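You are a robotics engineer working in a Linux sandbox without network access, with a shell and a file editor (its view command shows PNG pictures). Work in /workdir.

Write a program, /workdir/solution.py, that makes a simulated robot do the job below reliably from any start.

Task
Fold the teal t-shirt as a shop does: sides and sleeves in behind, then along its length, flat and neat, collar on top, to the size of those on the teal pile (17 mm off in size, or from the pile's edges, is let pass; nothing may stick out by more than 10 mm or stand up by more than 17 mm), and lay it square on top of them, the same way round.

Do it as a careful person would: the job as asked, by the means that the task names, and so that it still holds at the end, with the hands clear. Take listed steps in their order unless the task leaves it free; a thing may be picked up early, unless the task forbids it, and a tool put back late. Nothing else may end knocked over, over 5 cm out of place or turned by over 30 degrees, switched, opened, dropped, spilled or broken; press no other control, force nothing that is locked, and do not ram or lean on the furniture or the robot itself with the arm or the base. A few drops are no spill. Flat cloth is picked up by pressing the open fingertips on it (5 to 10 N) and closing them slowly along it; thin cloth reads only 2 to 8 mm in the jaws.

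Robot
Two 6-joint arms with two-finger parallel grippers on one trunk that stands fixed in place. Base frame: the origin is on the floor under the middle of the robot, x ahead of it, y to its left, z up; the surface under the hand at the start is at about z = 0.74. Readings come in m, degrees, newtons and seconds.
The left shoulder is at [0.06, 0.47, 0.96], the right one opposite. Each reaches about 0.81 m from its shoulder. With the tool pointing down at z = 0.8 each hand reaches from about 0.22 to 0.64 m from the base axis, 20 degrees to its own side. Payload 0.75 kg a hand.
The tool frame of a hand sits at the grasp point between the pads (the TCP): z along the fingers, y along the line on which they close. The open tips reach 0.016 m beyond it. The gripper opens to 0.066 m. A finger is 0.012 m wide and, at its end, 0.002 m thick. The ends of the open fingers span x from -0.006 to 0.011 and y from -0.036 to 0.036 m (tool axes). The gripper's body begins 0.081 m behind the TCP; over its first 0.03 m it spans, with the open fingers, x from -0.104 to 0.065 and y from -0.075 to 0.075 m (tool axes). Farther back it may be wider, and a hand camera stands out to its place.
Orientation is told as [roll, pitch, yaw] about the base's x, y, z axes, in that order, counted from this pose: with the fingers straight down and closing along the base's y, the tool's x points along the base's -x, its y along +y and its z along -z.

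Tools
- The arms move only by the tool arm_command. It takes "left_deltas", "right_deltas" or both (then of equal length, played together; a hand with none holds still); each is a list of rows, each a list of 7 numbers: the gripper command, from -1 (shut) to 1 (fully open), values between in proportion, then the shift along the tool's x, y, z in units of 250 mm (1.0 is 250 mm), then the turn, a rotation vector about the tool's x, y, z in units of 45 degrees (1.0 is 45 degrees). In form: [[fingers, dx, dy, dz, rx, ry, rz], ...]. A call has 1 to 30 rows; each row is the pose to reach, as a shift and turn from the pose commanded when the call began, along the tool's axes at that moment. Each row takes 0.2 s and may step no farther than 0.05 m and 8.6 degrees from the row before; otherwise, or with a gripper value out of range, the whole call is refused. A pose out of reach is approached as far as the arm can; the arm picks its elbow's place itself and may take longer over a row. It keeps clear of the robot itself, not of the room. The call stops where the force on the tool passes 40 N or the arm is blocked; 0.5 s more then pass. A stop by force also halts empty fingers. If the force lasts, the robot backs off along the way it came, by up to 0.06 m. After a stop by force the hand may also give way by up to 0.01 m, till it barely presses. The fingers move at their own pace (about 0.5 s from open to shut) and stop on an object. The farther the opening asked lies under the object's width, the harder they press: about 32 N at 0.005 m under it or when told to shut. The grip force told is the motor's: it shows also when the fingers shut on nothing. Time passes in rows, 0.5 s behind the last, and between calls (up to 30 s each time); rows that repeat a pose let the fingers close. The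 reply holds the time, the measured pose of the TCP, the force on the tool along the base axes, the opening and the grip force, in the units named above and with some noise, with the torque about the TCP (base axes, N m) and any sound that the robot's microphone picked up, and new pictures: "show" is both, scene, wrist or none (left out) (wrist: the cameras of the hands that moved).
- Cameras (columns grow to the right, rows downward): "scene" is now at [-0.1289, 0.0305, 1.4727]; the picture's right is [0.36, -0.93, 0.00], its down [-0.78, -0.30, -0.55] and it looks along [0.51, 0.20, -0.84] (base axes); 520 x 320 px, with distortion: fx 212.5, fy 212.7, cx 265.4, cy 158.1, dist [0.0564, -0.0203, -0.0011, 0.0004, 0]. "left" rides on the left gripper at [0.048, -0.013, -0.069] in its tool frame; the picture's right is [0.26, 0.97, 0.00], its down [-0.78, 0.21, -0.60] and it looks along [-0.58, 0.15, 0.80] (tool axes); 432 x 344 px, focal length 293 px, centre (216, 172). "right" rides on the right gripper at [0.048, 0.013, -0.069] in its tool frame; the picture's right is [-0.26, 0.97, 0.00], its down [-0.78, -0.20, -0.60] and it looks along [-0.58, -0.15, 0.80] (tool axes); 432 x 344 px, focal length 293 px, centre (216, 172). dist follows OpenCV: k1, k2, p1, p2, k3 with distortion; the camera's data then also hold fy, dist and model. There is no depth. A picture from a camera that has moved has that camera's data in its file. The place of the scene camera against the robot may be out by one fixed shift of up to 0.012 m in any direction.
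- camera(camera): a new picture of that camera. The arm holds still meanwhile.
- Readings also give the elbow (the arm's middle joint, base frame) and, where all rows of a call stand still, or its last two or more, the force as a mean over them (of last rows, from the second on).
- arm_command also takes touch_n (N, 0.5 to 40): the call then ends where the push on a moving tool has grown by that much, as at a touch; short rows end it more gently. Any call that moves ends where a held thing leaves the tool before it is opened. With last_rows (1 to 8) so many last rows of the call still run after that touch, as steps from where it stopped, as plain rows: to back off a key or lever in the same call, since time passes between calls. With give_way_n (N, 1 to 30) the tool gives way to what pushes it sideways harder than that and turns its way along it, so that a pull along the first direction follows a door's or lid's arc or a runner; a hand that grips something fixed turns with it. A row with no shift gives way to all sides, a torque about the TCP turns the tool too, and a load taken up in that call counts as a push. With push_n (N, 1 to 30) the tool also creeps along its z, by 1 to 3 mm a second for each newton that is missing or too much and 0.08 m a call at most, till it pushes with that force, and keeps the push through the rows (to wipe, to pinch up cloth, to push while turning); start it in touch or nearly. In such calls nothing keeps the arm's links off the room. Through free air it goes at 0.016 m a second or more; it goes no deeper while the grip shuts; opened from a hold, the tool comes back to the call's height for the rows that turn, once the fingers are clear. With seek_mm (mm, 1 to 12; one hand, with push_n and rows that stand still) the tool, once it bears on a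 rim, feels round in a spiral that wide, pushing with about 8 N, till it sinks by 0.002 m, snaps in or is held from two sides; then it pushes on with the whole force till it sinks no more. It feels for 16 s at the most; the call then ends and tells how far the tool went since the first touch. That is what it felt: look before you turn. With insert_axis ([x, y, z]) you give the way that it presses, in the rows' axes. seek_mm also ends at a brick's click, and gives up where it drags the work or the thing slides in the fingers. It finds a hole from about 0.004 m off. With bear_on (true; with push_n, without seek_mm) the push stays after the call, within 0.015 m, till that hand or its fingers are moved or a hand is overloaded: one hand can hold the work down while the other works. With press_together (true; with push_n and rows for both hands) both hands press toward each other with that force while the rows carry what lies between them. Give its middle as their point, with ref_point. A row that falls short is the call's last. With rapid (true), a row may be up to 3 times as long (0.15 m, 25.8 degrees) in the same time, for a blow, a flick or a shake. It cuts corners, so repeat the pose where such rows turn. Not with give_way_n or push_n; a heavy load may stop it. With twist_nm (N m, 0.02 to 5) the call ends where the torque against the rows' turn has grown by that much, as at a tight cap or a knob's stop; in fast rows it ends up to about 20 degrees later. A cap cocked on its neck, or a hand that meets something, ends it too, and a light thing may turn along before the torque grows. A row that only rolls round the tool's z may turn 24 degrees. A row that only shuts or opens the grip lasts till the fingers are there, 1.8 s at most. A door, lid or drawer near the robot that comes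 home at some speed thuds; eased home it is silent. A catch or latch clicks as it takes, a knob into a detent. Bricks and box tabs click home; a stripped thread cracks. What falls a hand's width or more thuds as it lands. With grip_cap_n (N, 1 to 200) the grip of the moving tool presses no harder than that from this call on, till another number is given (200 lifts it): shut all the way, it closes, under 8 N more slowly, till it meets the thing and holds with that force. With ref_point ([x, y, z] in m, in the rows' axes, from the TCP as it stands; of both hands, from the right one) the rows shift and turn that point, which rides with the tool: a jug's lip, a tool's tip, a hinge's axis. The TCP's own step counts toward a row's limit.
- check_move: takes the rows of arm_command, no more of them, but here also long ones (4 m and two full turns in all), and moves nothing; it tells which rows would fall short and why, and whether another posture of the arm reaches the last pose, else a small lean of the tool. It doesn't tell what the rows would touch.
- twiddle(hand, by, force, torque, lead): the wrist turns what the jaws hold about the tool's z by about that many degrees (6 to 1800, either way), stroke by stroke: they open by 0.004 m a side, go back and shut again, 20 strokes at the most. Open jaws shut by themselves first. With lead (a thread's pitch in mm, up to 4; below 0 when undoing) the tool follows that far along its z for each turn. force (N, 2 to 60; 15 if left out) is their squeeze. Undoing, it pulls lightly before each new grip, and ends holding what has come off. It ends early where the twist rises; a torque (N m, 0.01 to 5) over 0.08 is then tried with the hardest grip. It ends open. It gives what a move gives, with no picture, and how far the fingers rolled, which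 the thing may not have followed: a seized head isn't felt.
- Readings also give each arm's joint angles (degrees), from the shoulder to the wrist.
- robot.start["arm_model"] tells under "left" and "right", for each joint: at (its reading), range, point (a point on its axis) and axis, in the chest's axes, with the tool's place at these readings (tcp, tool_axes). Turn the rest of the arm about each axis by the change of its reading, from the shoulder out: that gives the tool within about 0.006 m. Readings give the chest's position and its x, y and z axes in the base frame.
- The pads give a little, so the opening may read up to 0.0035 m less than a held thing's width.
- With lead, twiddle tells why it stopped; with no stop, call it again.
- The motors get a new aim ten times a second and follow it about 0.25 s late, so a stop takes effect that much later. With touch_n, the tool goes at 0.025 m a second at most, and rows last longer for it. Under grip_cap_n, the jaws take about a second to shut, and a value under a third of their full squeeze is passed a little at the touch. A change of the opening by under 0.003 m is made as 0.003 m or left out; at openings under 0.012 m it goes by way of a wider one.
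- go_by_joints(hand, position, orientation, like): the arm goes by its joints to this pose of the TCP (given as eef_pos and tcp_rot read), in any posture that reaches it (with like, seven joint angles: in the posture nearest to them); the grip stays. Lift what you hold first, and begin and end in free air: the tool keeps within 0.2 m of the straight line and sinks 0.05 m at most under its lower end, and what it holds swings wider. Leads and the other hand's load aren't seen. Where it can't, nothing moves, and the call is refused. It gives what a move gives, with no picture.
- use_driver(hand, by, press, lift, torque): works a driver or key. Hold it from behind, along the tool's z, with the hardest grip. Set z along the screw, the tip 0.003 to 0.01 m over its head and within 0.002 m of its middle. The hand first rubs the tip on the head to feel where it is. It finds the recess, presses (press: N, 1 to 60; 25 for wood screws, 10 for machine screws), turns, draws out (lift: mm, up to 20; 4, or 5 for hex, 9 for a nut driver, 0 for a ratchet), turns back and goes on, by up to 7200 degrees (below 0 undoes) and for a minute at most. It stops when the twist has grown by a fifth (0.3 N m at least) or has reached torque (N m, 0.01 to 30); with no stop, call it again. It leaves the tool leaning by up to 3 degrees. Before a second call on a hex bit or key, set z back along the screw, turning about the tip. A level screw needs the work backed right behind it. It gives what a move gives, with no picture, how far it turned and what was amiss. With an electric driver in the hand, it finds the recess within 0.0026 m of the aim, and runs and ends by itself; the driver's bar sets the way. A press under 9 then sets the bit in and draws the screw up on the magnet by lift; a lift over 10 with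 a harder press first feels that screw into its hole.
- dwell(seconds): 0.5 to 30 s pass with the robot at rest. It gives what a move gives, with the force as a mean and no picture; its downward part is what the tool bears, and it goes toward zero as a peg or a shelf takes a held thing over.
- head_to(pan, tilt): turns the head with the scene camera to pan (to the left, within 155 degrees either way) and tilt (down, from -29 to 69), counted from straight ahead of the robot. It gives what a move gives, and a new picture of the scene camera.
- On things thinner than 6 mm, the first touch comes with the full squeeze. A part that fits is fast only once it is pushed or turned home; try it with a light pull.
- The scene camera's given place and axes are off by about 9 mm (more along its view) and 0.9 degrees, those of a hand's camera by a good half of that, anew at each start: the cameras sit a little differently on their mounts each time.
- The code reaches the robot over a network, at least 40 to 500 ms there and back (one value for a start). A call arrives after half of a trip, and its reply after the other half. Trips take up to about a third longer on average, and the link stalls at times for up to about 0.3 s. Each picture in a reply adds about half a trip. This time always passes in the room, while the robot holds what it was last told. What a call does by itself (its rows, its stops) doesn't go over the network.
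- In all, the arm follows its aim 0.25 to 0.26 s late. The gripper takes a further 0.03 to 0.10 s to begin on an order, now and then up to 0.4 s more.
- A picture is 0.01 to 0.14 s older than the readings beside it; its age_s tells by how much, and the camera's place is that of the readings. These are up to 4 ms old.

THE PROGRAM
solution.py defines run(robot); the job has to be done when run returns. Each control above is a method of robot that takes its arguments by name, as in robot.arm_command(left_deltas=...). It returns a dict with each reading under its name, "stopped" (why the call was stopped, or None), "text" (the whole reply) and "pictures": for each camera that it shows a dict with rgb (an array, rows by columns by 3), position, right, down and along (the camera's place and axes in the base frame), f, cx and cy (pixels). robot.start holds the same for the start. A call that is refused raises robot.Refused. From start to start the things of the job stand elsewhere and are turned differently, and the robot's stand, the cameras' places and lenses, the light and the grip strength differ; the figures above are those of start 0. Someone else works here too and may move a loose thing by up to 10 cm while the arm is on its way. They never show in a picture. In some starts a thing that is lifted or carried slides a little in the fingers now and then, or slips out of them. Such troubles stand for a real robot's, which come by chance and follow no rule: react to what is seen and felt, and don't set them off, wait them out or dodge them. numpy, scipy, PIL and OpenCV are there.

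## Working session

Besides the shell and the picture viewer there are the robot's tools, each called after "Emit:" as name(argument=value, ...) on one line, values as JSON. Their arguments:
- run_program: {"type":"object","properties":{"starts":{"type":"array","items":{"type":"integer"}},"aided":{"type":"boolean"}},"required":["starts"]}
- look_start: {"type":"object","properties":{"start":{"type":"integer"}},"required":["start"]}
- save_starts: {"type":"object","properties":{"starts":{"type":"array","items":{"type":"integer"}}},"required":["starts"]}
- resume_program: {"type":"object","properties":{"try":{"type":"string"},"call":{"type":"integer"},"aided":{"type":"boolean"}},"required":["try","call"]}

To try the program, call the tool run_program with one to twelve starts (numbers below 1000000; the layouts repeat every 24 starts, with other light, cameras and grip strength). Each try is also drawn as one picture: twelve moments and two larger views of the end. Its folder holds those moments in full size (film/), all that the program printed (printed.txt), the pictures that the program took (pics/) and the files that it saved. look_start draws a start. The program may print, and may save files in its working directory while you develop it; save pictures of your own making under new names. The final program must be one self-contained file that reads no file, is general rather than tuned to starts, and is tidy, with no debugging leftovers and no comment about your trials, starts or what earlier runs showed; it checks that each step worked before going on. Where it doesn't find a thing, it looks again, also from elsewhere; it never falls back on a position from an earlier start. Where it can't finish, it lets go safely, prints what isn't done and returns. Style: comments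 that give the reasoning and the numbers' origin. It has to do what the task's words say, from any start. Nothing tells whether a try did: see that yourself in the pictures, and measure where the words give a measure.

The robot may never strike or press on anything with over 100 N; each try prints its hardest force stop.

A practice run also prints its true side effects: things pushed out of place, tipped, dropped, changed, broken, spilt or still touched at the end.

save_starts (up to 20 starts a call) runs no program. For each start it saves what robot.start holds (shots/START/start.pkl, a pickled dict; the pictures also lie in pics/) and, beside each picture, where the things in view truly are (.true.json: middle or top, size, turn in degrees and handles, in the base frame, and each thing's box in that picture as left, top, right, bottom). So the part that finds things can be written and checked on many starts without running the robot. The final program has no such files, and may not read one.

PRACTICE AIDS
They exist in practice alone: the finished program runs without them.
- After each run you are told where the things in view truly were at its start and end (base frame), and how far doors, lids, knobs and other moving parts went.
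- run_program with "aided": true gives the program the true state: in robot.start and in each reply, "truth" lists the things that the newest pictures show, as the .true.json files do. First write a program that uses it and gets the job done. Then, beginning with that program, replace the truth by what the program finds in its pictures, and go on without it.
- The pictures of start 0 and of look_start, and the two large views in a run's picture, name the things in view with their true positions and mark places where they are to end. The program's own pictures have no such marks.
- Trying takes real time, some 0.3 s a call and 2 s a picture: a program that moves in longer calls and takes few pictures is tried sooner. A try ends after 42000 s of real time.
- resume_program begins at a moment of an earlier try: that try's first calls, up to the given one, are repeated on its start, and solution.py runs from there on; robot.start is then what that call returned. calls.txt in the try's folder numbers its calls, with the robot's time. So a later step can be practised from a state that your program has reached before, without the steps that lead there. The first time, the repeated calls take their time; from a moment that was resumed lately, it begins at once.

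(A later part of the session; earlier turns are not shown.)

```bash
cd /workdir && ls && wc -l src/*.py && cat build.sh && cat src/a_base.py
```

```text
__pycache__
build.sh
exp
log.txt
pics
runs
shots
solution.py
src
src_old44
src_old62
src_old64
src_old65
src_old68
src_old69
src_old70
src_old73
src_old84
start0
tools
v
  206 src/a_base.py
  165 src/b_vision.py
  782 src/c_job.py
   98 src/z_dev.py
 1251 total
#!/bin/bash
cd /workdir; cat src/a_base.py src/b_vision.py src/c_job.py src/z_dev.py exp/$1.py > solution.py; python3 -m py_compile solution.py && python3 -m pyflakes solution.py 2>/dev/null | grep -v "unused\|multiple" ; rm -f /tmp/variant_$1_*
"""Folds the teal t-shirt and lays it on the teal pile."""
import math
import re
from collections import namedtuple

import cv2
import numpy as np
from scipy.optimize import least_squares
from scipy.spatial.transform import Rotation
from scipy.stats import siegelslopes

HANDS = ('left', 'right')
SIDE = {'left': 1, 'right': -1}
SHOULDER = {hand: np.array([0.06, 0.47 * SIDE[hand], 0.96]) for hand in HANDS}
TABLE = 0.74
TIP = 0.016          # the fingertips reach this far beyond the TCP
OPEN = 0.066
UP = np.array([0.0, 0.0, 1.0])

# Where a hand is to be: its fingertips, its tool axes and its opening (None keeps it).
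Pose = namedtuple('Pose', 'tip axes gap', defaults=[None])


class Trouble(Exception):
    """A step did not work."""


# ---------------------------------------------------------------- geometry

def unit(v):
    return v / np.linalg.norm(v)


def heading(v):
    return math.degrees(math.atan2(v[1], v[0]))


def direction(degrees):
    return np.array([math.cos(math.radians(degrees)), math.sin(math.radians(degrees))])


def left_of(v):
    return np.array([-v[1], v[0]])


def wrap(degrees):
    return (degrees + 180) % 360 - 180


def over(xy, height):
    """The point at this height over the table."""
    return np.array([xy[0], xy[1], TABLE + height])


def tool_axes(roll_pitch_yaw):
    return Rotation.from_euler('xyz', roll_pitch_yaw, degrees=True).as_matrix() @ np.diag([-1.0, 1.0, -1.0])


def leaned(axes, toward, degrees):
    """The same tool with its wrist leaning toward a level direction."""
    return Rotation.from_rotvec(np.append(left_of(toward), 0) * math.radians(degrees)).as_matrix() @ axes


def pitched(yaw, degrees=0.0):
    """Fingers pointing down and this far ahead; the two fingertips stay level."""
    return leaned(tool_axes([0, 0, yaw]), -direction(yaw), degrees)


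def bearing(hand, point):
    return heading(np.asarray(point)[:2] - SHOULDER[hand][:2])


def posture(hand, tip, axes):
    """The span from shoulder to wrist (m), the shoulder's dip, the wrist's bend and the last joint's twist.

    From the arm model: the wrist lies 0.2 m behind the TCP, the upper arm is 0.306 m long and
    cranked by 11.3 degrees, and the forearm is 0.3 m long.
    """
    wrist = tip - (0.2 + TIP) * axes[:, 2] - SHOULDER[hand]
    span = np.linalg.norm(wrist)
    dip = math.acos(wrist[2] / span) - math.acos(min(1.0, (0.3058 ** 2 + span ** 2 - 0.3 ** 2) / (2 * 0.3058 * span)))
    forearm = unit(wrist - 0.3058 * np.append(math.sin(dip) * unit(wrist[:2]), math.cos(dip)))
    hinge = np.cross(forearm, axes[:, 2])
    return (span, math.degrees(dip) - 11.3, math.degrees(math.acos(np.clip(forearm @ axes[:, 2], -1, 1))),
            math.degrees(math.atan2(hinge @ axes[:, 0], hinge @ axes[:, 1])))


def twist(hand, pose):
    return posture(hand, pose.tip, pose.axes)[3]


def slack(hand, tip, axes):
    """How far a pose is inside the arm's reach (m; a degree at a joint counts as a millimetre).

    The shoulder dips by 70 degrees and the wrist bends by 126; 3 degrees of each are kept in hand.
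    """
    span, dip, bend, _ = posture(hand, tip, axes)
    return min(0.6 - span, 0.001 * (67 - dip), 0.001 * (123 - bend))


def reaching(hand, tip, axes, least=0.0, gap=None):
    """The pose with the least lean toward the hand's shoulder that is within reach."""
    tip = np.asarray(tip, float)
    back = -direction(bearing(hand, tip))
    # Of the poses that reach, max takes the first.
    return max((Pose(tip, leaned(axes, back, lean), gap) for lean in np.arange(least, 80, 2.0)),
               key=lambda pose: min(slack(hand, tip, pose.axes), 0.004))


def level(hand, tip, yaw, pitch):
    """Tool axes that reach with the least change of pitch, so that both fingertips touch down together."""
    sign = 1 if abs(wrap(bearing(hand, tip) - yaw)) <= 90 else -1
    # Pressing aims some 15 mm beyond the table; of the pitches that reach there, max takes the first.
    return max((pitched(yaw, tried) for tried in np.arange(pitch, 52 * sign, 2.0 * sign)),
               key=lambda axes: min(slack(hand, tip + 0.015 * axes[:, 2], axes), 0.002))


# ---------------------------------------------------------------- motion

class Arms:
    """Moves the hands along lines between poses and keeps the newest readings."""

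    def __init__(self, robot):
        self.robot = robot
        self.reading = robot.start
        self.aim = {hand: self.pose(hand)._replace(gap=OPEN) for hand in HANDS}

    def pose(self, hand):
        axes = tool_axes(self.reading[hand + '_tcp_rot'])
        return Pose(np.array(self.reading[hand + '_eef_pos']) + TIP * axes[:, 2], axes)

    def tip(self, hand):
        return self.pose(hand).tip

    def gap(self, hand):
        return self.reading[hand + '_finger_gap']

    def holds(self, hand):
        """Shut on nothing the jaws read 0; a mere edge of cloth reads 0.5 mm, a big wad still under 20 mm."""
        return 0.0002 < self.gap(hand) < 0.02

    def move(self, *stations, step=0.048, turn=8.4, **options):
        """Goes through the stations, each {hand: Pose}, by at most step (m) and turn (degrees) a row."""
        hands = list(stations[0])
        rows = {hand: [self.aim[hand]] for hand in hands}
        for station in stations:
            legs = {hand: self._leg(hand, rows[hand][-1], station[hand]) for hand in hands}
            count = max(1, *(math.ceil(max(length / step, angle / turn)) for length, angle, _ in legs.values()))
            for hand in hands:
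                rows[hand] += [legs[hand][2](i / count) for i in range(1, count + 1)]
        show = options.pop('show', 'none')
        total = len(rows[hands[0]]) - 1
        # A call takes 30 rows; the fast turns of free moves are kept under half a turn a call.
        most = 30 if 'push_n' in options else 21
        for first in range(0, total, most):
            last = min(first + most, total)
            deltas = {hand + '_deltas': [self._row(rows[hand][first], pose) for pose in rows[hand][first + 1:last + 1]]
                      for hand in hands}
            self.reading = self.robot.arm_command(**deltas, **options, show=show if last == total else 'none')
            shortfall = {hand: float(metres) for hand, metres in
                         re.findall(r'(left|right) hand out of reach.*?short by ([\d.]+) m', self.reading['text'])}
            # Falling short by no more than the arms sag anyway does no harm, but at the robot's body a call ends.
            cut_short = (self.reading['stopped'] or "robot's body" in self.reading['text']
                         or max(shortfall.values(), default=0) > 0.02)
            for hand in hands:
                self.aim[hand] = rows[hand][last]
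                if cut_short or shortfall.get(hand, 0) > 0.008 or 'push_n' in options:
                    # Such a call ends elsewhere than its rows say, and the next one counts from there.
                    self.aim[hand] = self.pose(hand)._replace(gap=self.aim[hand].gap)
            if cut_short:
                return False
        return True

    def free(self, hand, pose):
        """Gets a hand that was stopped back to a pose in free air: up and open first, then by its joints."""
        stuck = self.pose(hand)
        self.move({hand: Pose(stuck.tip - 0.03 * stuck.axes[:, 2] + 0.08 * UP, stuck.axes, OPEN)})
        angles = Rotation.from_matrix(pose.axes @ np.diag([-1.0, 1.0, -1.0])).as_euler('xyz', degrees=True)
        self.reading = self.robot.go_by_joints(hand=hand, position=(pose.tip - TIP * pose.axes[:, 2]).tolist(),
                                               orientation=angles.tolist(), like=[0, 0, 0, 90, 0, 60, 0])
        self.aim[hand] = pose
        if self.reading['stopped']:
            raise Trouble('a hand is stuck')

    @staticmethod
    def _leg(hand, start, end):
        """Length, turn and course of the straight way of the TCP between two poses."""
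        begin = start.tip - TIP * start.axes[:, 2]
        shift = end.tip - TIP * end.axes[:, 2] - begin
        spin = Rotation.from_matrix(start.axes.T @ end.axes).as_rotvec()
        turn = twist(hand, start) - twist(hand, end) + bearing(hand, end.tip) - bearing(hand, start.tip)
        if abs(turn) > 120 and turn * (start.axes @ spin)[2] < 0:
            spin *= 1 - 2 * math.pi / np.linalg.norm(spin)      # the short way round would pass the joint's end
        opening = 0.0 if end.gap is None else end.gap - start.gap

        def at(share):
            axes = start.axes @ Rotation.from_rotvec(spin * share).as_matrix()
            return Pose(begin + shift * share + TIP * axes[:, 2], axes, start.gap + opening * share)
        return np.linalg.norm(shift), math.degrees(np.linalg.norm(spin)), at

    @staticmethod
    def _row(origin, pose):
        shift = origin.axes.T @ (pose.tip - origin.tip - TIP * (pose.axes - origin.axes)[:, 2])
        spin = Rotation.from_matrix(origin.axes.T @ pose.axes).as_rotvec(degrees=True)
        return [float(v) for v in (np.clip(2 * pose.gap / OPEN - 1, -1, 1), *(shift / 0.25), *(spin / 45))]
```

```bash
cd /workdir && sed -n 1,420p src/c_job.py
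```

```text
# ---------------------------------------------------------------- the job

# The goods' sizes: a shirt of the pile, the pile of three, and the loose shirt when it lies flat.
PILE_WIDTH, PILE_LENGTH, PILE_HEIGHT = 0.189, 0.229, 0.062
HALF_BODY, SHIRT_LENGTH = 0.1625, 0.44
# The folds, each at the cuffs and at the hem. They are round, and relax by some 20 mm in all when the
# shirt is turned over. The strip tapers, so that its hem half will lie hidden under its collar half.
NEAR_FOLD = 0.09, 0.085         # from the shirt's middle
STRIP = 0.166, 0.153            # from the near fold to the far one
HEM_SHORT = 0.016               # the hem ends this far short of the collar's tips
# Where the hands let go of the crease, from the pile's near end: the crease lies 27 mm behind the
# fingertips, and the shirt, which is thicker at one side, settles 3 degrees clockwise of the hands.
LAY = 0.033, 0.003, 1.5
NEAREST = 0.222                 # low, upright fingers meet the robot's body at x = 0.21
HEAD = -15, 47                  # pan and tilt that take in all that the arms reach
TABLE_GRID = grid_round((0.56, -0.2), (0.36, 0.65), 0.002)
RIGHT_CAMERA = np.array([0.048, 0.013, -0.069])
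RIGHT_CAMERA_AXES = np.array([[-0.26, 0.97, 0.0], [-0.78, -0.2, -0.6], [-0.58, -0.15, 0.8]])

# A corner to pinch: where the scene camera sees it, the direction in which it is the outermost bit,
# the way from it to the middle of the grip, the direction of the outer finger, how the hand stands,
# the height of its outline, the most that the jaws may read, and whether it is a rounded right angle.
Corner = namedtuple('Corner', 'place outward inset outer yaw pitch roll opening height thickest shape',
                    defaults=[0.0, 0.0, 0.04, 0.004, 0.02, 'pointed'])


class Frame(namedtuple('Frame', 'origin along')):
    """A level frame; `across` points to the left of `along`."""

    @property
    def across(self):
        return left_of(self.along)

    def at(self, along, across):
        return self.origin + along * self.along + across * self.across

    def of(self, points):
        return (np.asarray(points)[..., :2] - self.origin) @ np.column_stack([self.along, self.across])

    def turn_to(self, other):
        return wrap(heading(other.along) - heading(self.along))

    def way_to(self, other):
        """What `moved` takes to arrive at the other frame."""
        return (*self.of(other.origin), self.turn_to(other))

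    def near(self, other, distance, degrees):
        return np.linalg.norm(self.origin - other.origin) < distance and abs(self.turn_to(other)) < degrees

    def moved(self, along, across=0.0, turn=0.0):
        return Frame(self.at(along, across), direction(heading(self.along) + turn))

    def rim(self, outline, side, places):
        """How far the outline reaches to the left (side 1) or right (side -1) at these places along the frame."""
        along, across = self.of(outline).T
        return np.array([np.max(side * across[np.abs(along - place) < 0.005], initial=0.0) for place in places])

    def toward(self, other, share):
        return Frame(self.origin + (other.origin - self.origin) * share,
                     direction(heading(self.along) + self.turn_to(other) * share))


# Side by side where both hands reach them: the folded shirt before it is turned over, and the pile.
STAGE = Frame(np.array([0.36, 0.1]), direction(-15))
BENCH = Frame(np.array([0.375, -0.19]), direction(0))


def print_frame(hills):
    """The frame of a folded shirt, toward its collar, by its print.

    On the pile's shirts the hills lie 50 mm behind the middle and 4 mm to its left. They taper toward
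    the collar, and their long axis is 1.9 degrees off the shirt's width.
    """
    middle = hills.mean(0)
    up = np.linalg.svd(hills - middle, full_matrices=False)[2][1]
    along = direction(heading(up * np.sign(np.sum(((hills - middle) @ up) ** 3))) + 1.9)
    return Frame(middle, along).moved(0.05, -0.004)


def folded_shirts(view, grid, height):
    """The frame and the outline of each shirt in view that lies folded with its print on top."""
    # The print may cut an outline into pieces.
    pieces = [piece for piece in view.patches(grid, height) if area(piece) > 0.002]
    outlines = [np.concatenate([other for other in pieces if np.linalg.norm(other.mean(0) - piece.mean(0)) < 0.17])
                for piece in pieces]
    return [(print_frame(hills), outline) for outline in outlines if area(outline) > 0.015
            for hills in white_hills(view, outline, height)]


def pile_corners(pile, margin=0.0):
    return np.array([pile.at(a * (PILE_LENGTH / 2 + margin), b * (PILE_WIDTH / 2 + margin)) for a in (-1, 1) for b in (-1, 1)])


CLEAR = 0.045       # the fingertips lie up to 20 mm from where they are read and seen


class Stroke(namedtuple('Stroke', 'pile side length bend')):
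    """A push of the pile with the right hand's two open fingertips.

    It goes toward side (degrees from the pile's collar) and turns the pile by bend (degrees a metre).
    """

    def frame(self, gone):
        """The pile's middle and the direction of the push, when the stroke has gone this far."""
        turn = self.bend * gone
        return self.pile.moved(0, 0, self.side + turn / 2).moved(gone, 0, turn / 2)

    def end(self):
        return self.frame(self.length).moved(0, 0, -self.side)

    def pusher(self, gone, clear=0.0):
        """To bend the pile's way, the push has to pass its middle by the curvature times its half depth squared.

        The fingers widen upward; pitched, only their tips touch. From behind the wrist has less room for that.
        """
        frame = self.frame(gone)
        depth, pitch = (PILE_WIDTH / 2, 26) if self.side else (PILE_LENGTH / 2, 18)
        return Pose(over(frame.at(-depth - clear, -depth ** 2 * math.radians(self.bend)), 0.018), pitched(heading(frame.along), pitch))

    def possible(self, margin):
        """Within reach, over the table (its near edge lies at x < 0.225) and clear of the robot, which ends at y = -0.7."""
        for gone, clear in ((0, CLEAR), (0, 0), (self.length, 0)):
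            tip, axes, _ = self.pusher(gone, clear)
            span, _, bend, turn = posture('right', tip, axes)
            if min(0.625 + clear - span, max(tip[0] - 0.275, min(tip[0] - 0.24, -0.7 - tip[1])),
                   0.002 * (126 - bend), 0.002 * (172 - abs(turn))) < margin:
                return False
        return True


def way_home(pile, home, most=4, margin=0.0, bound=np.inf):
    """The best of the ways of up to so many strokes that bring the pile home: its cost and its strokes.

    The cost is the miss in metres, with 30 degrees as 4 cm, and 7 mm or more for each stroke; ways
    that cost more than bound are of no interest. The pile stays on the fingers round a bend of 400
    degrees a metre. It ends some 15 mm from where a stroke should take it, so later ones need that room.
    """
    distance = np.linalg.norm(pile.origin - home.origin)
    best = math.hypot(distance, pile.turn_to(home) * 0.04 / 30), []
    if not most or max(0.007 * math.ceil(distance / 0.24), distance - 0.24 * most) > min(bound, best[0]):
        return best
    for side in (-90, 0, 90):
        ahead = pile.moved(0, 0, side).of(home.origin)[0]
        lengths = {min(distance, longest) for longest in (0.24, 0.14, 0.07)[:most] if ahead > 0.02}
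        # To turn the pile, the first stroke may also take it beyond home.
        for length in sorted(lengths | ({0.05, 0.1} if not margin and abs(ahead) < 0.07 else set()), reverse=True):
            for turn in (0, -13, 13, -26, 26, -39, 39):
                stroke = Stroke(pile, side, length, turn / length)
                price = 0.007 + 0.004 * (stroke.bend / 400) ** 2
                if abs(stroke.bend) < 400 and stroke.possible(margin):
                    cost, rest = way_home(stroke.end(), home, most - 1, 0.015, min(bound, best[0]) - price)
                    if cost + price < best[0]:
                        best = cost + price, [stroke, *rest]
    return best


class Job:
    def __init__(self, robot):
        self.robot = robot
        self.arms = Arms(robot)
        self.correction = {camera: np.zeros(6) for camera in ('scene', *HANDS)}
        self.pile = self.home = None
        self.laid = None        # once the shirt lies on the pile: the way from the frame of its print to the pile's
        self.way = []           # the stations through which the cloth was carried since it was pinched

    # ---- looking

    def view(self, camera):
        return View(self.arms.reading['pictures'][camera], self.correction[camera])

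    def look_down(self, frame, height):
        """The right hand's view from 0.37 m straight above, with the frame's length between the open fingers."""
        aimed = np.column_stack([np.append(frame.along, 0), np.append(-frame.across, 0), -UP])
        axes = aimed @ Rotation.from_matrix(RIGHT_CAMERA_AXES).as_matrix()
        station = {'right': Pose(over(frame.origin, height + 0.37) - axes @ (RIGHT_CAMERA - TIP * UP), axes, OPEN)}
        self.arms.move(station, station)
        self.arms.move(self.against_trail(station), show='wrist')
        return self.view('right')

    def stand_back(self, *before, hands=HANDS):
        """Takes the hands up and aside, where they hide neither the shirt nor the pile."""
        aside = {h: Pose(np.array([0.3, 0.45 * SIDE[h], 1.12]), pitched(-20 * SIDE[h], 25), OPEN) for h in hands}
        if self.arms.move(*before, aside, show='scene'):
            return
        for hand in hands:
            self.arms.free(hand, aside[hand])
        self.arms.move(aside, show='scene')

    def seek(self, what, find):
        """What find makes of the newest scene picture; failing that, of new ones from here and from other sides."""
        found = find(self.view('scene'))
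        for pan, tilt in (0, 0), (-25, 0), (25, 5), (-45, -10), (0, 15):
            if found is not None:
                break
            found = find(View(self.robot.head_to(pan=HEAD[0] + pan, tilt=HEAD[1] + tilt)['pictures']['scene'], self.correction['scene']))
            self.arms.reading = self.robot.head_to(pan=HEAD[0], tilt=HEAD[1])
        if found is None:
            raise Trouble(what + ' is not in view')
        return found

    def shirt(self, height=0.005):
        """The outline of the loose shirt: the largest teal patch beside the pile."""
        pile = np.array([over(corner, z) for corner in pile_corners(self.pile, 0.02) for z in (0, PILE_HEIGHT)])
        return self.seek('the shirt', lambda view: next(
            (patch for patch in view.patches(TABLE_GRID, height, pile) if area(patch) > 0.008), None))

    def calibrate(self):
        """Finds how the cameras sit, by showing them the shut fingertips at places all over the table."""
        self.stand_back()
        self.arms.reading = self.robot.head_to(pan=HEAD[0], tilt=HEAD[1])
        empty = self.view('scene')
        tips, pixels, close_ups = [], [], {hand: [] for hand in HANDS}
        for places in (((0.27, 0.22), (0.27, -0.15)), ((0.42, 0.2), (0.45, -0.2)), ((0.58, 0.15), (0.6, -0.2)),
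                       ((0.55, 0.03), (0.66, -0.42)), ((0.27, 0.05), (0.6, -0.6))):
            station = {h: reaching(h, over(place, 0.12), pitched(-70 * SIDE[h], 30), gap=0.0)
                       for h, place in zip(HANDS, places)}
            self.arms.move(station, station, show='both')
            for hand in HANDS:
                close_ups[hand].append(self.arms.reading['pictures'][hand])
                pixel = fingertip_pixel(self.view('scene'), empty, self.arms.pose(hand))
                if pixel is not None:
                    tips.append(visible_tip(self.arms.pose(hand)))
                    pixels.append(pixel)
        if tips:
            self.correction['scene'] = scene_correction(empty.picture, np.array(tips), np.array(pixels))
        for hand in HANDS:
            self.correction[hand] = wrist_correction(close_ups[hand], self.arms.pose(hand))
        self.stand_back()

    def folded(self, height, near=None):
        """The frame of the folded shirt nearest to a place, or else of the one that is best centred on its print."""
        def find(view):
            found = folded_shirts(view, TABLE_GRID, height)
            misses = [np.linalg.norm(frame.origin - (outline.mean(0) if near is None else near)) for frame, outline in found]
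            return found[np.argmin(misses)][0] if found and min(misses) < (0.05 if near is None else 0.3) else None
        return self.seek('a folded shirt with its print on top', find)

    def find_pile(self, near=None):
        if self.laid is None:
            self.pile = self.folded(PILE_HEIGHT - 0.003, near)
        else:
            self.pile = self.folded(PILE_HEIGHT + 0.026, near).moved(*self.laid)

    def track_pile(self):
        """Looks for the pile anew; where someone else has put it meanwhile is its new place."""
        left = self.pile
        self.find_pile(left.origin)
        if not self.pile.near(left, 0.015, 8):
            self.home = Frame(self.home.origin + self.pile.origin - left.origin,
                              direction(heading(self.home.along) + left.turn_to(self.pile)))

    # ---- gripping

    @staticmethod
    def grip_axes(hand, corner, place, extra_roll):
        return leaned(level(hand, over(place, 0.002), corner.yaw, corner.pitch), corner.outer, corner.roll + extra_roll)

    def corner_close_up(self, hand, corner):
        """The corner as the hand's own camera sees it, or None."""
        window = 0.05 if corner.shape == 'rounded' else 0.035
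        patches = self.view(hand).patches(grid_round(corner.place, 0.07, 0.001), corner.height)
        if corner.shape == 'rounded':
            inside = tuple(corner.place - 0.03 * corner.outward)
            patches = sorted(patches, key=lambda p: cv2.pointPolygonTest(p.astype(np.float32), inside, True))[-1:]
        near = [p[np.linalg.norm(p - corner.place, axis=1) < window] for p in patches]
        if not any(len(p) for p in near):
            return None
        near = np.concatenate(near)
        if corner.shape == 'rounded':
            sides = [direction(heading(corner.outward) + turn) for turn in (-45, 45)]
            found = sum((near @ side).max() * side for side in sides)
        else:
            # A rolled-up cuff ends bluntly: take the middle of that end.
            found = farthest(near, corner.outward, 0.008 if corner.shape == 'rolled' else 0.002)
        return found if np.linalg.norm(found - corner.place) < window - 0.004 else None

    def pinch(self, corners, hover=0.035, via=()):
        """Pinches corners off the table, {hand: Corner}, and tells where they lay; a hand that misses aims anew."""
        arms = self.arms
        corners, places = dict(corners), {}
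        self.way = []
        for attempt, extra_roll in enumerate((0, 4, -3, 7)):
            def above(height, gap):
                return {h: Pose(over(c.place + c.inset, height), self.grip_axes(h, c, c.place + c.inset, extra_roll), gap)
                        for h, c in corners.items()}
            if not arms.move(*([*via, above(hover + 0.04, OPEN)] if attempt == 0 else []), above(hover + 0.007, OPEN), show='wrist'):
                raise Trouble('a corner cannot be reached')
            for hand, corner in corners.items():
                found = self.corner_close_up(hand, corner)
                if found is None:
                    raise Trouble('a corner is not where it was seen')
                corners[hand] = corner._replace(place=found)
            # The soft joints trail their aim by millimetres: take that out on the way down, twice.
            for height in (0.024, 0.011):
                station = {}
                for hand, corner in corners.items():
                    aim = over(corner.place + corner.inset, height) - 0.9 * (arms.tip(hand) - arms.aim[hand].tip)
                    axes = self.grip_axes(hand, corner, aim[:2], extra_roll)
                    # Pressing goes on along the fingers, by about 8 mm.
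                    station[hand] = Pose(aim - np.append(0.008 * axes[:2, 2], 0), axes, corner.opening)
                if not arms.move(station):
                    raise Trouble('a corner cannot be reached')
            # Press, then close along the table; a hair's shift in each row keeps it to its 0.2 s.
            closing = [{h: Pose(p.tip + 0.0006 * (i % 2 == 0) * p.axes[:, 0], p.axes, share * p.gap) for h, p in station.items()}
                       for i, share in enumerate((0.6, 0.2, 0, 0, 0))]
            arms.move(*[station] * 5, *closing, push_n=min(6 + attempt, 8), show='both')
            places.update({hand: corner.place for hand, corner in corners.items()})
            for hand, corner in list(corners.items()):
                if not arms.holds(hand) or arms.gap(hand) < 0.0008:
                    corners[hand] = corner._replace(inset=corner.inset - 0.003 * corner.outer)
                elif arms.gap(hand) > corner.thickest and attempt < 2:
                    corners[hand] = corner._replace(inset=corner.inset + 0.004 * corner.outer)
                else:
                    del corners[hand]
            if not corners:
                return places
            # Opening wide on the table would drag the cloth along.
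            arms.move(*({h: Pose(arms.aim[h].tip + rise * UP, arms.aim[h].axes, 0.013) for h in corners} for rise in (0.01, 0.04)))
        raise Trouble('the cloth does not come into the fingers')

    def carry(self, *stations, **options):
        """Moves with cloth in the hands and checks that it is still there."""
        self.way += [{h: self.arms.aim[h] for h in stations[0]}, *stations]
        done = self.arms.move(*stations, **options)
        if not all(self.arms.holds(hand) for hand in stations[0]):
            raise Trouble('the cloth slipped out of the fingers')
        if not done:
            raise Trouble('a move was cut short')

    def against_trail(self, station):
        """The station, aimed beyond by as much as the soft joints now trail their aim."""
        return {h: reaching(h, p.tip - 0.9 * (self.arms.tip(h) - self.arms.aim[h].tip), p.axes, gap=p.gap)
                for h, p in station.items()}

    def let_go(self, **sweeps):
        """Opens a little, brushes each hand's pinched end flat by its sweep, and stands back."""
        self.way = []
        held = dict(self.arms.aim)
        self.stand_back(*({h: reaching(h, p.tip + np.append(sweeps.get(h, np.zeros(2)) * share + [0, aside * SIDE[h]], rise), p.axes, gap=gap)
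                           for h, p in held.items()}
                          for share, rise, aside, gap in ((0, 0.001, 0, 0.012), (0.5, 0.002, 0, 0.025), (1, 0.004, 0, None),
                                                          (1, 0.07, 0, None), (1, 0.14, 0.06, None))))

    def put_down(self):
        """After a mishap: takes what is still held back the way it came, and lets go."""
        if self.way and any(self.arms.holds(hand) for hand in HANDS):
            reached = np.argmin([sum(np.linalg.norm(p.tip - self.arms.tip(h)) for h, p in station.items()) for station in self.way])
            self.arms.move(*({h: reaching(h, p.tip + 0.02 * UP, p.axes) for h, p in station.items()}
                             for station in self.way[reached::-1]), step=0.035)
        self.let_go()

    def attempt(self, step, tries=3):
        """Does a step; after a mishap it puts the cloth down and begins the step again with a new look."""
        for left in reversed(range(tries)):
            try:
                self.track_pile()
                return step()
            except Trouble:
                self.put_down()
                if not left:
                    raise

    # ---- the steps

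    def spread(self):
        """Lifts the heap by its outermost bits, the sleeves, shakes it out and draws it onto the table."""
        heap = self.shirt(0.01)
        corners = {}
        # The right hand bites less deep, since a corner of the hem lies 40 mm inside that sleeve's end.
        for hand, way, inset, opening in ('left', 140, 0.018, 0.055), ('right', -100, 0.014, 0.046):
            place = farthest(heap, direction(way))
            inward = unit(heap.mean(0) - place)
            corners[hand] = Corner(place, direction(way), inset * inward, -inward, bearing(hand, place), pitch=14, opening=opening)
        self.pinch(corners, hover=0.06)

        def apart(x, half, height, pitch, yaw=50, y=0.0, turn=0):
            return {h: reaching(h, over((x, y) + SIDE[h] * half * direction(90 + turn), height),
                                pitched(turn - SIDE[h] * yaw, pitch)) for h in HANDS}
        off = {h: Pose(self.arms.tip(h) + [0, 0.01 * SIDE[h], 0.09], self.arms.aim[h].axes) for h in HANDS}
        self.carry(off, apart(0.458, 0.18, 0.42, 50), apart(0.458, 0.216, 0.42, 50))
        if self.arms.tip('left')[1] - self.arms.tip('right')[1] < 2 * 0.216 - 0.02:
            raise Trouble('the hands hold more than the sleeves')
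        shakes = [apart(0.458, 0.206, 0.5, 50), apart(0.458, 0.186, 0.36, 50)] * 2
        self.carry(*shakes, apart(0.458, 0.206, 0.42, 50), apart(0.458, 0.216, 0.42, 50), step=0.149, turn=25, rapid=True)
        # Aslant, so that the right cuff ends within reach of the left hand and the hem within that of the right one.
        self.carry(apart(0.66, 0.214, 0.33, 58, 35, 0.0, -15), apart(0.432, 0.218, 0.055, 20, 50, 0.06, -15),
                   apart(0.359, 0.219, 0.017, 15, 50, 0.079, -15))
        self.let_go()

    def pinch_open_side(self):
        """Takes the right cuff and hem corner of the shirt that lies spread, hem away from the robot."""
        outline = self.shirt()
        hem_left, hem_right = farthest(outline, direction(28)), farthest(outline, direction(-52))
        if abs(np.linalg.norm(hem_left - hem_right) - 2 * HALF_BODY) > 0.03:
            raise Trouble('the shirt did not come open')
        leftward = unit(hem_left - hem_right)
        ahead = -left_of(leftward)
        outward = unit(farthest(outline, -leftward) - (hem_right - 0.22 * ahead + 0.05 * leftward))
        cuff = farthest(outline, outward)
        self.pinch({'left': Corner(cuff, outward, -0.003 * outward, outward, bearing('left', cuff), pitch=14, roll=7,
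                                   opening=0.034, height=0.008, thickest=0.0045, shape='rolled'),
                    'right': Corner(hem_right, unit(ahead - leftward), 0.007 * leftward - 0.014 * ahead, -leftward, 20)},
                   via=[{'left': reaching('left', over((0.30, 0.0), 0.16), pitched(-60), 15),
                         'right': reaching('right', over((0.52, -0.2), 0.16), pitched(25), 15)}])
        self.carry({h: Pose(self.arms.tip(h) + 0.055 * UP, self.arms.aim[h].axes) for h in HANDS},
                   {'left': reaching('left', over((0.31, 0.03), 0.24), pitched(-66), 25),
                    'right': reaching('right', over((0.56, -0.14), 0.18), pitched(0), 25)}, step=0.045)

    def lay_crosswise(self):
        """Hangs the shirt by one side's cuff and hem corner and draws it across the table."""
        def hanging(x, y, height, lean, hem_lower, hem_ahead=0.0, span=0.285):
            half = math.sqrt(span ** 2 - hem_lower ** 2) / 2
            return {'left': reaching('left', over((x, y + half), height), pitched(-75), lean),
                    'right': reaching('right', over((x + hem_ahead, y - half), height - hem_lower), pitched(-60), lean)}
        # The cuff lies 83 mm farther out than the hem, so it hangs straight with the hem that much lower.
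        self.carry(hanging(0.46, 0.01, 0.4, 25, 0.083, 0.03), hanging(0.5, 0.01, 0.52, 45, 0.083), step=0.045)
        # Tilted toward the collar, it lets shoulders that still lie over the back fall open.
        self.carry(hanging(0.5, 0.01, 0.51, 45, 0.04), hanging(0.71, 0.02, 0.49, 70, 0.04), hanging(0.715, 0.02, 0.46, 70, 0.04), step=0.04)
        self.carry(hanging(0.52, 0.015, 0.32, 25, 0.045, 0.025, 0.3), hanging(0.29, 0.01, 0.19, 0, 0.072, 0.025, 0.32), step=0.04, show='scene')
```

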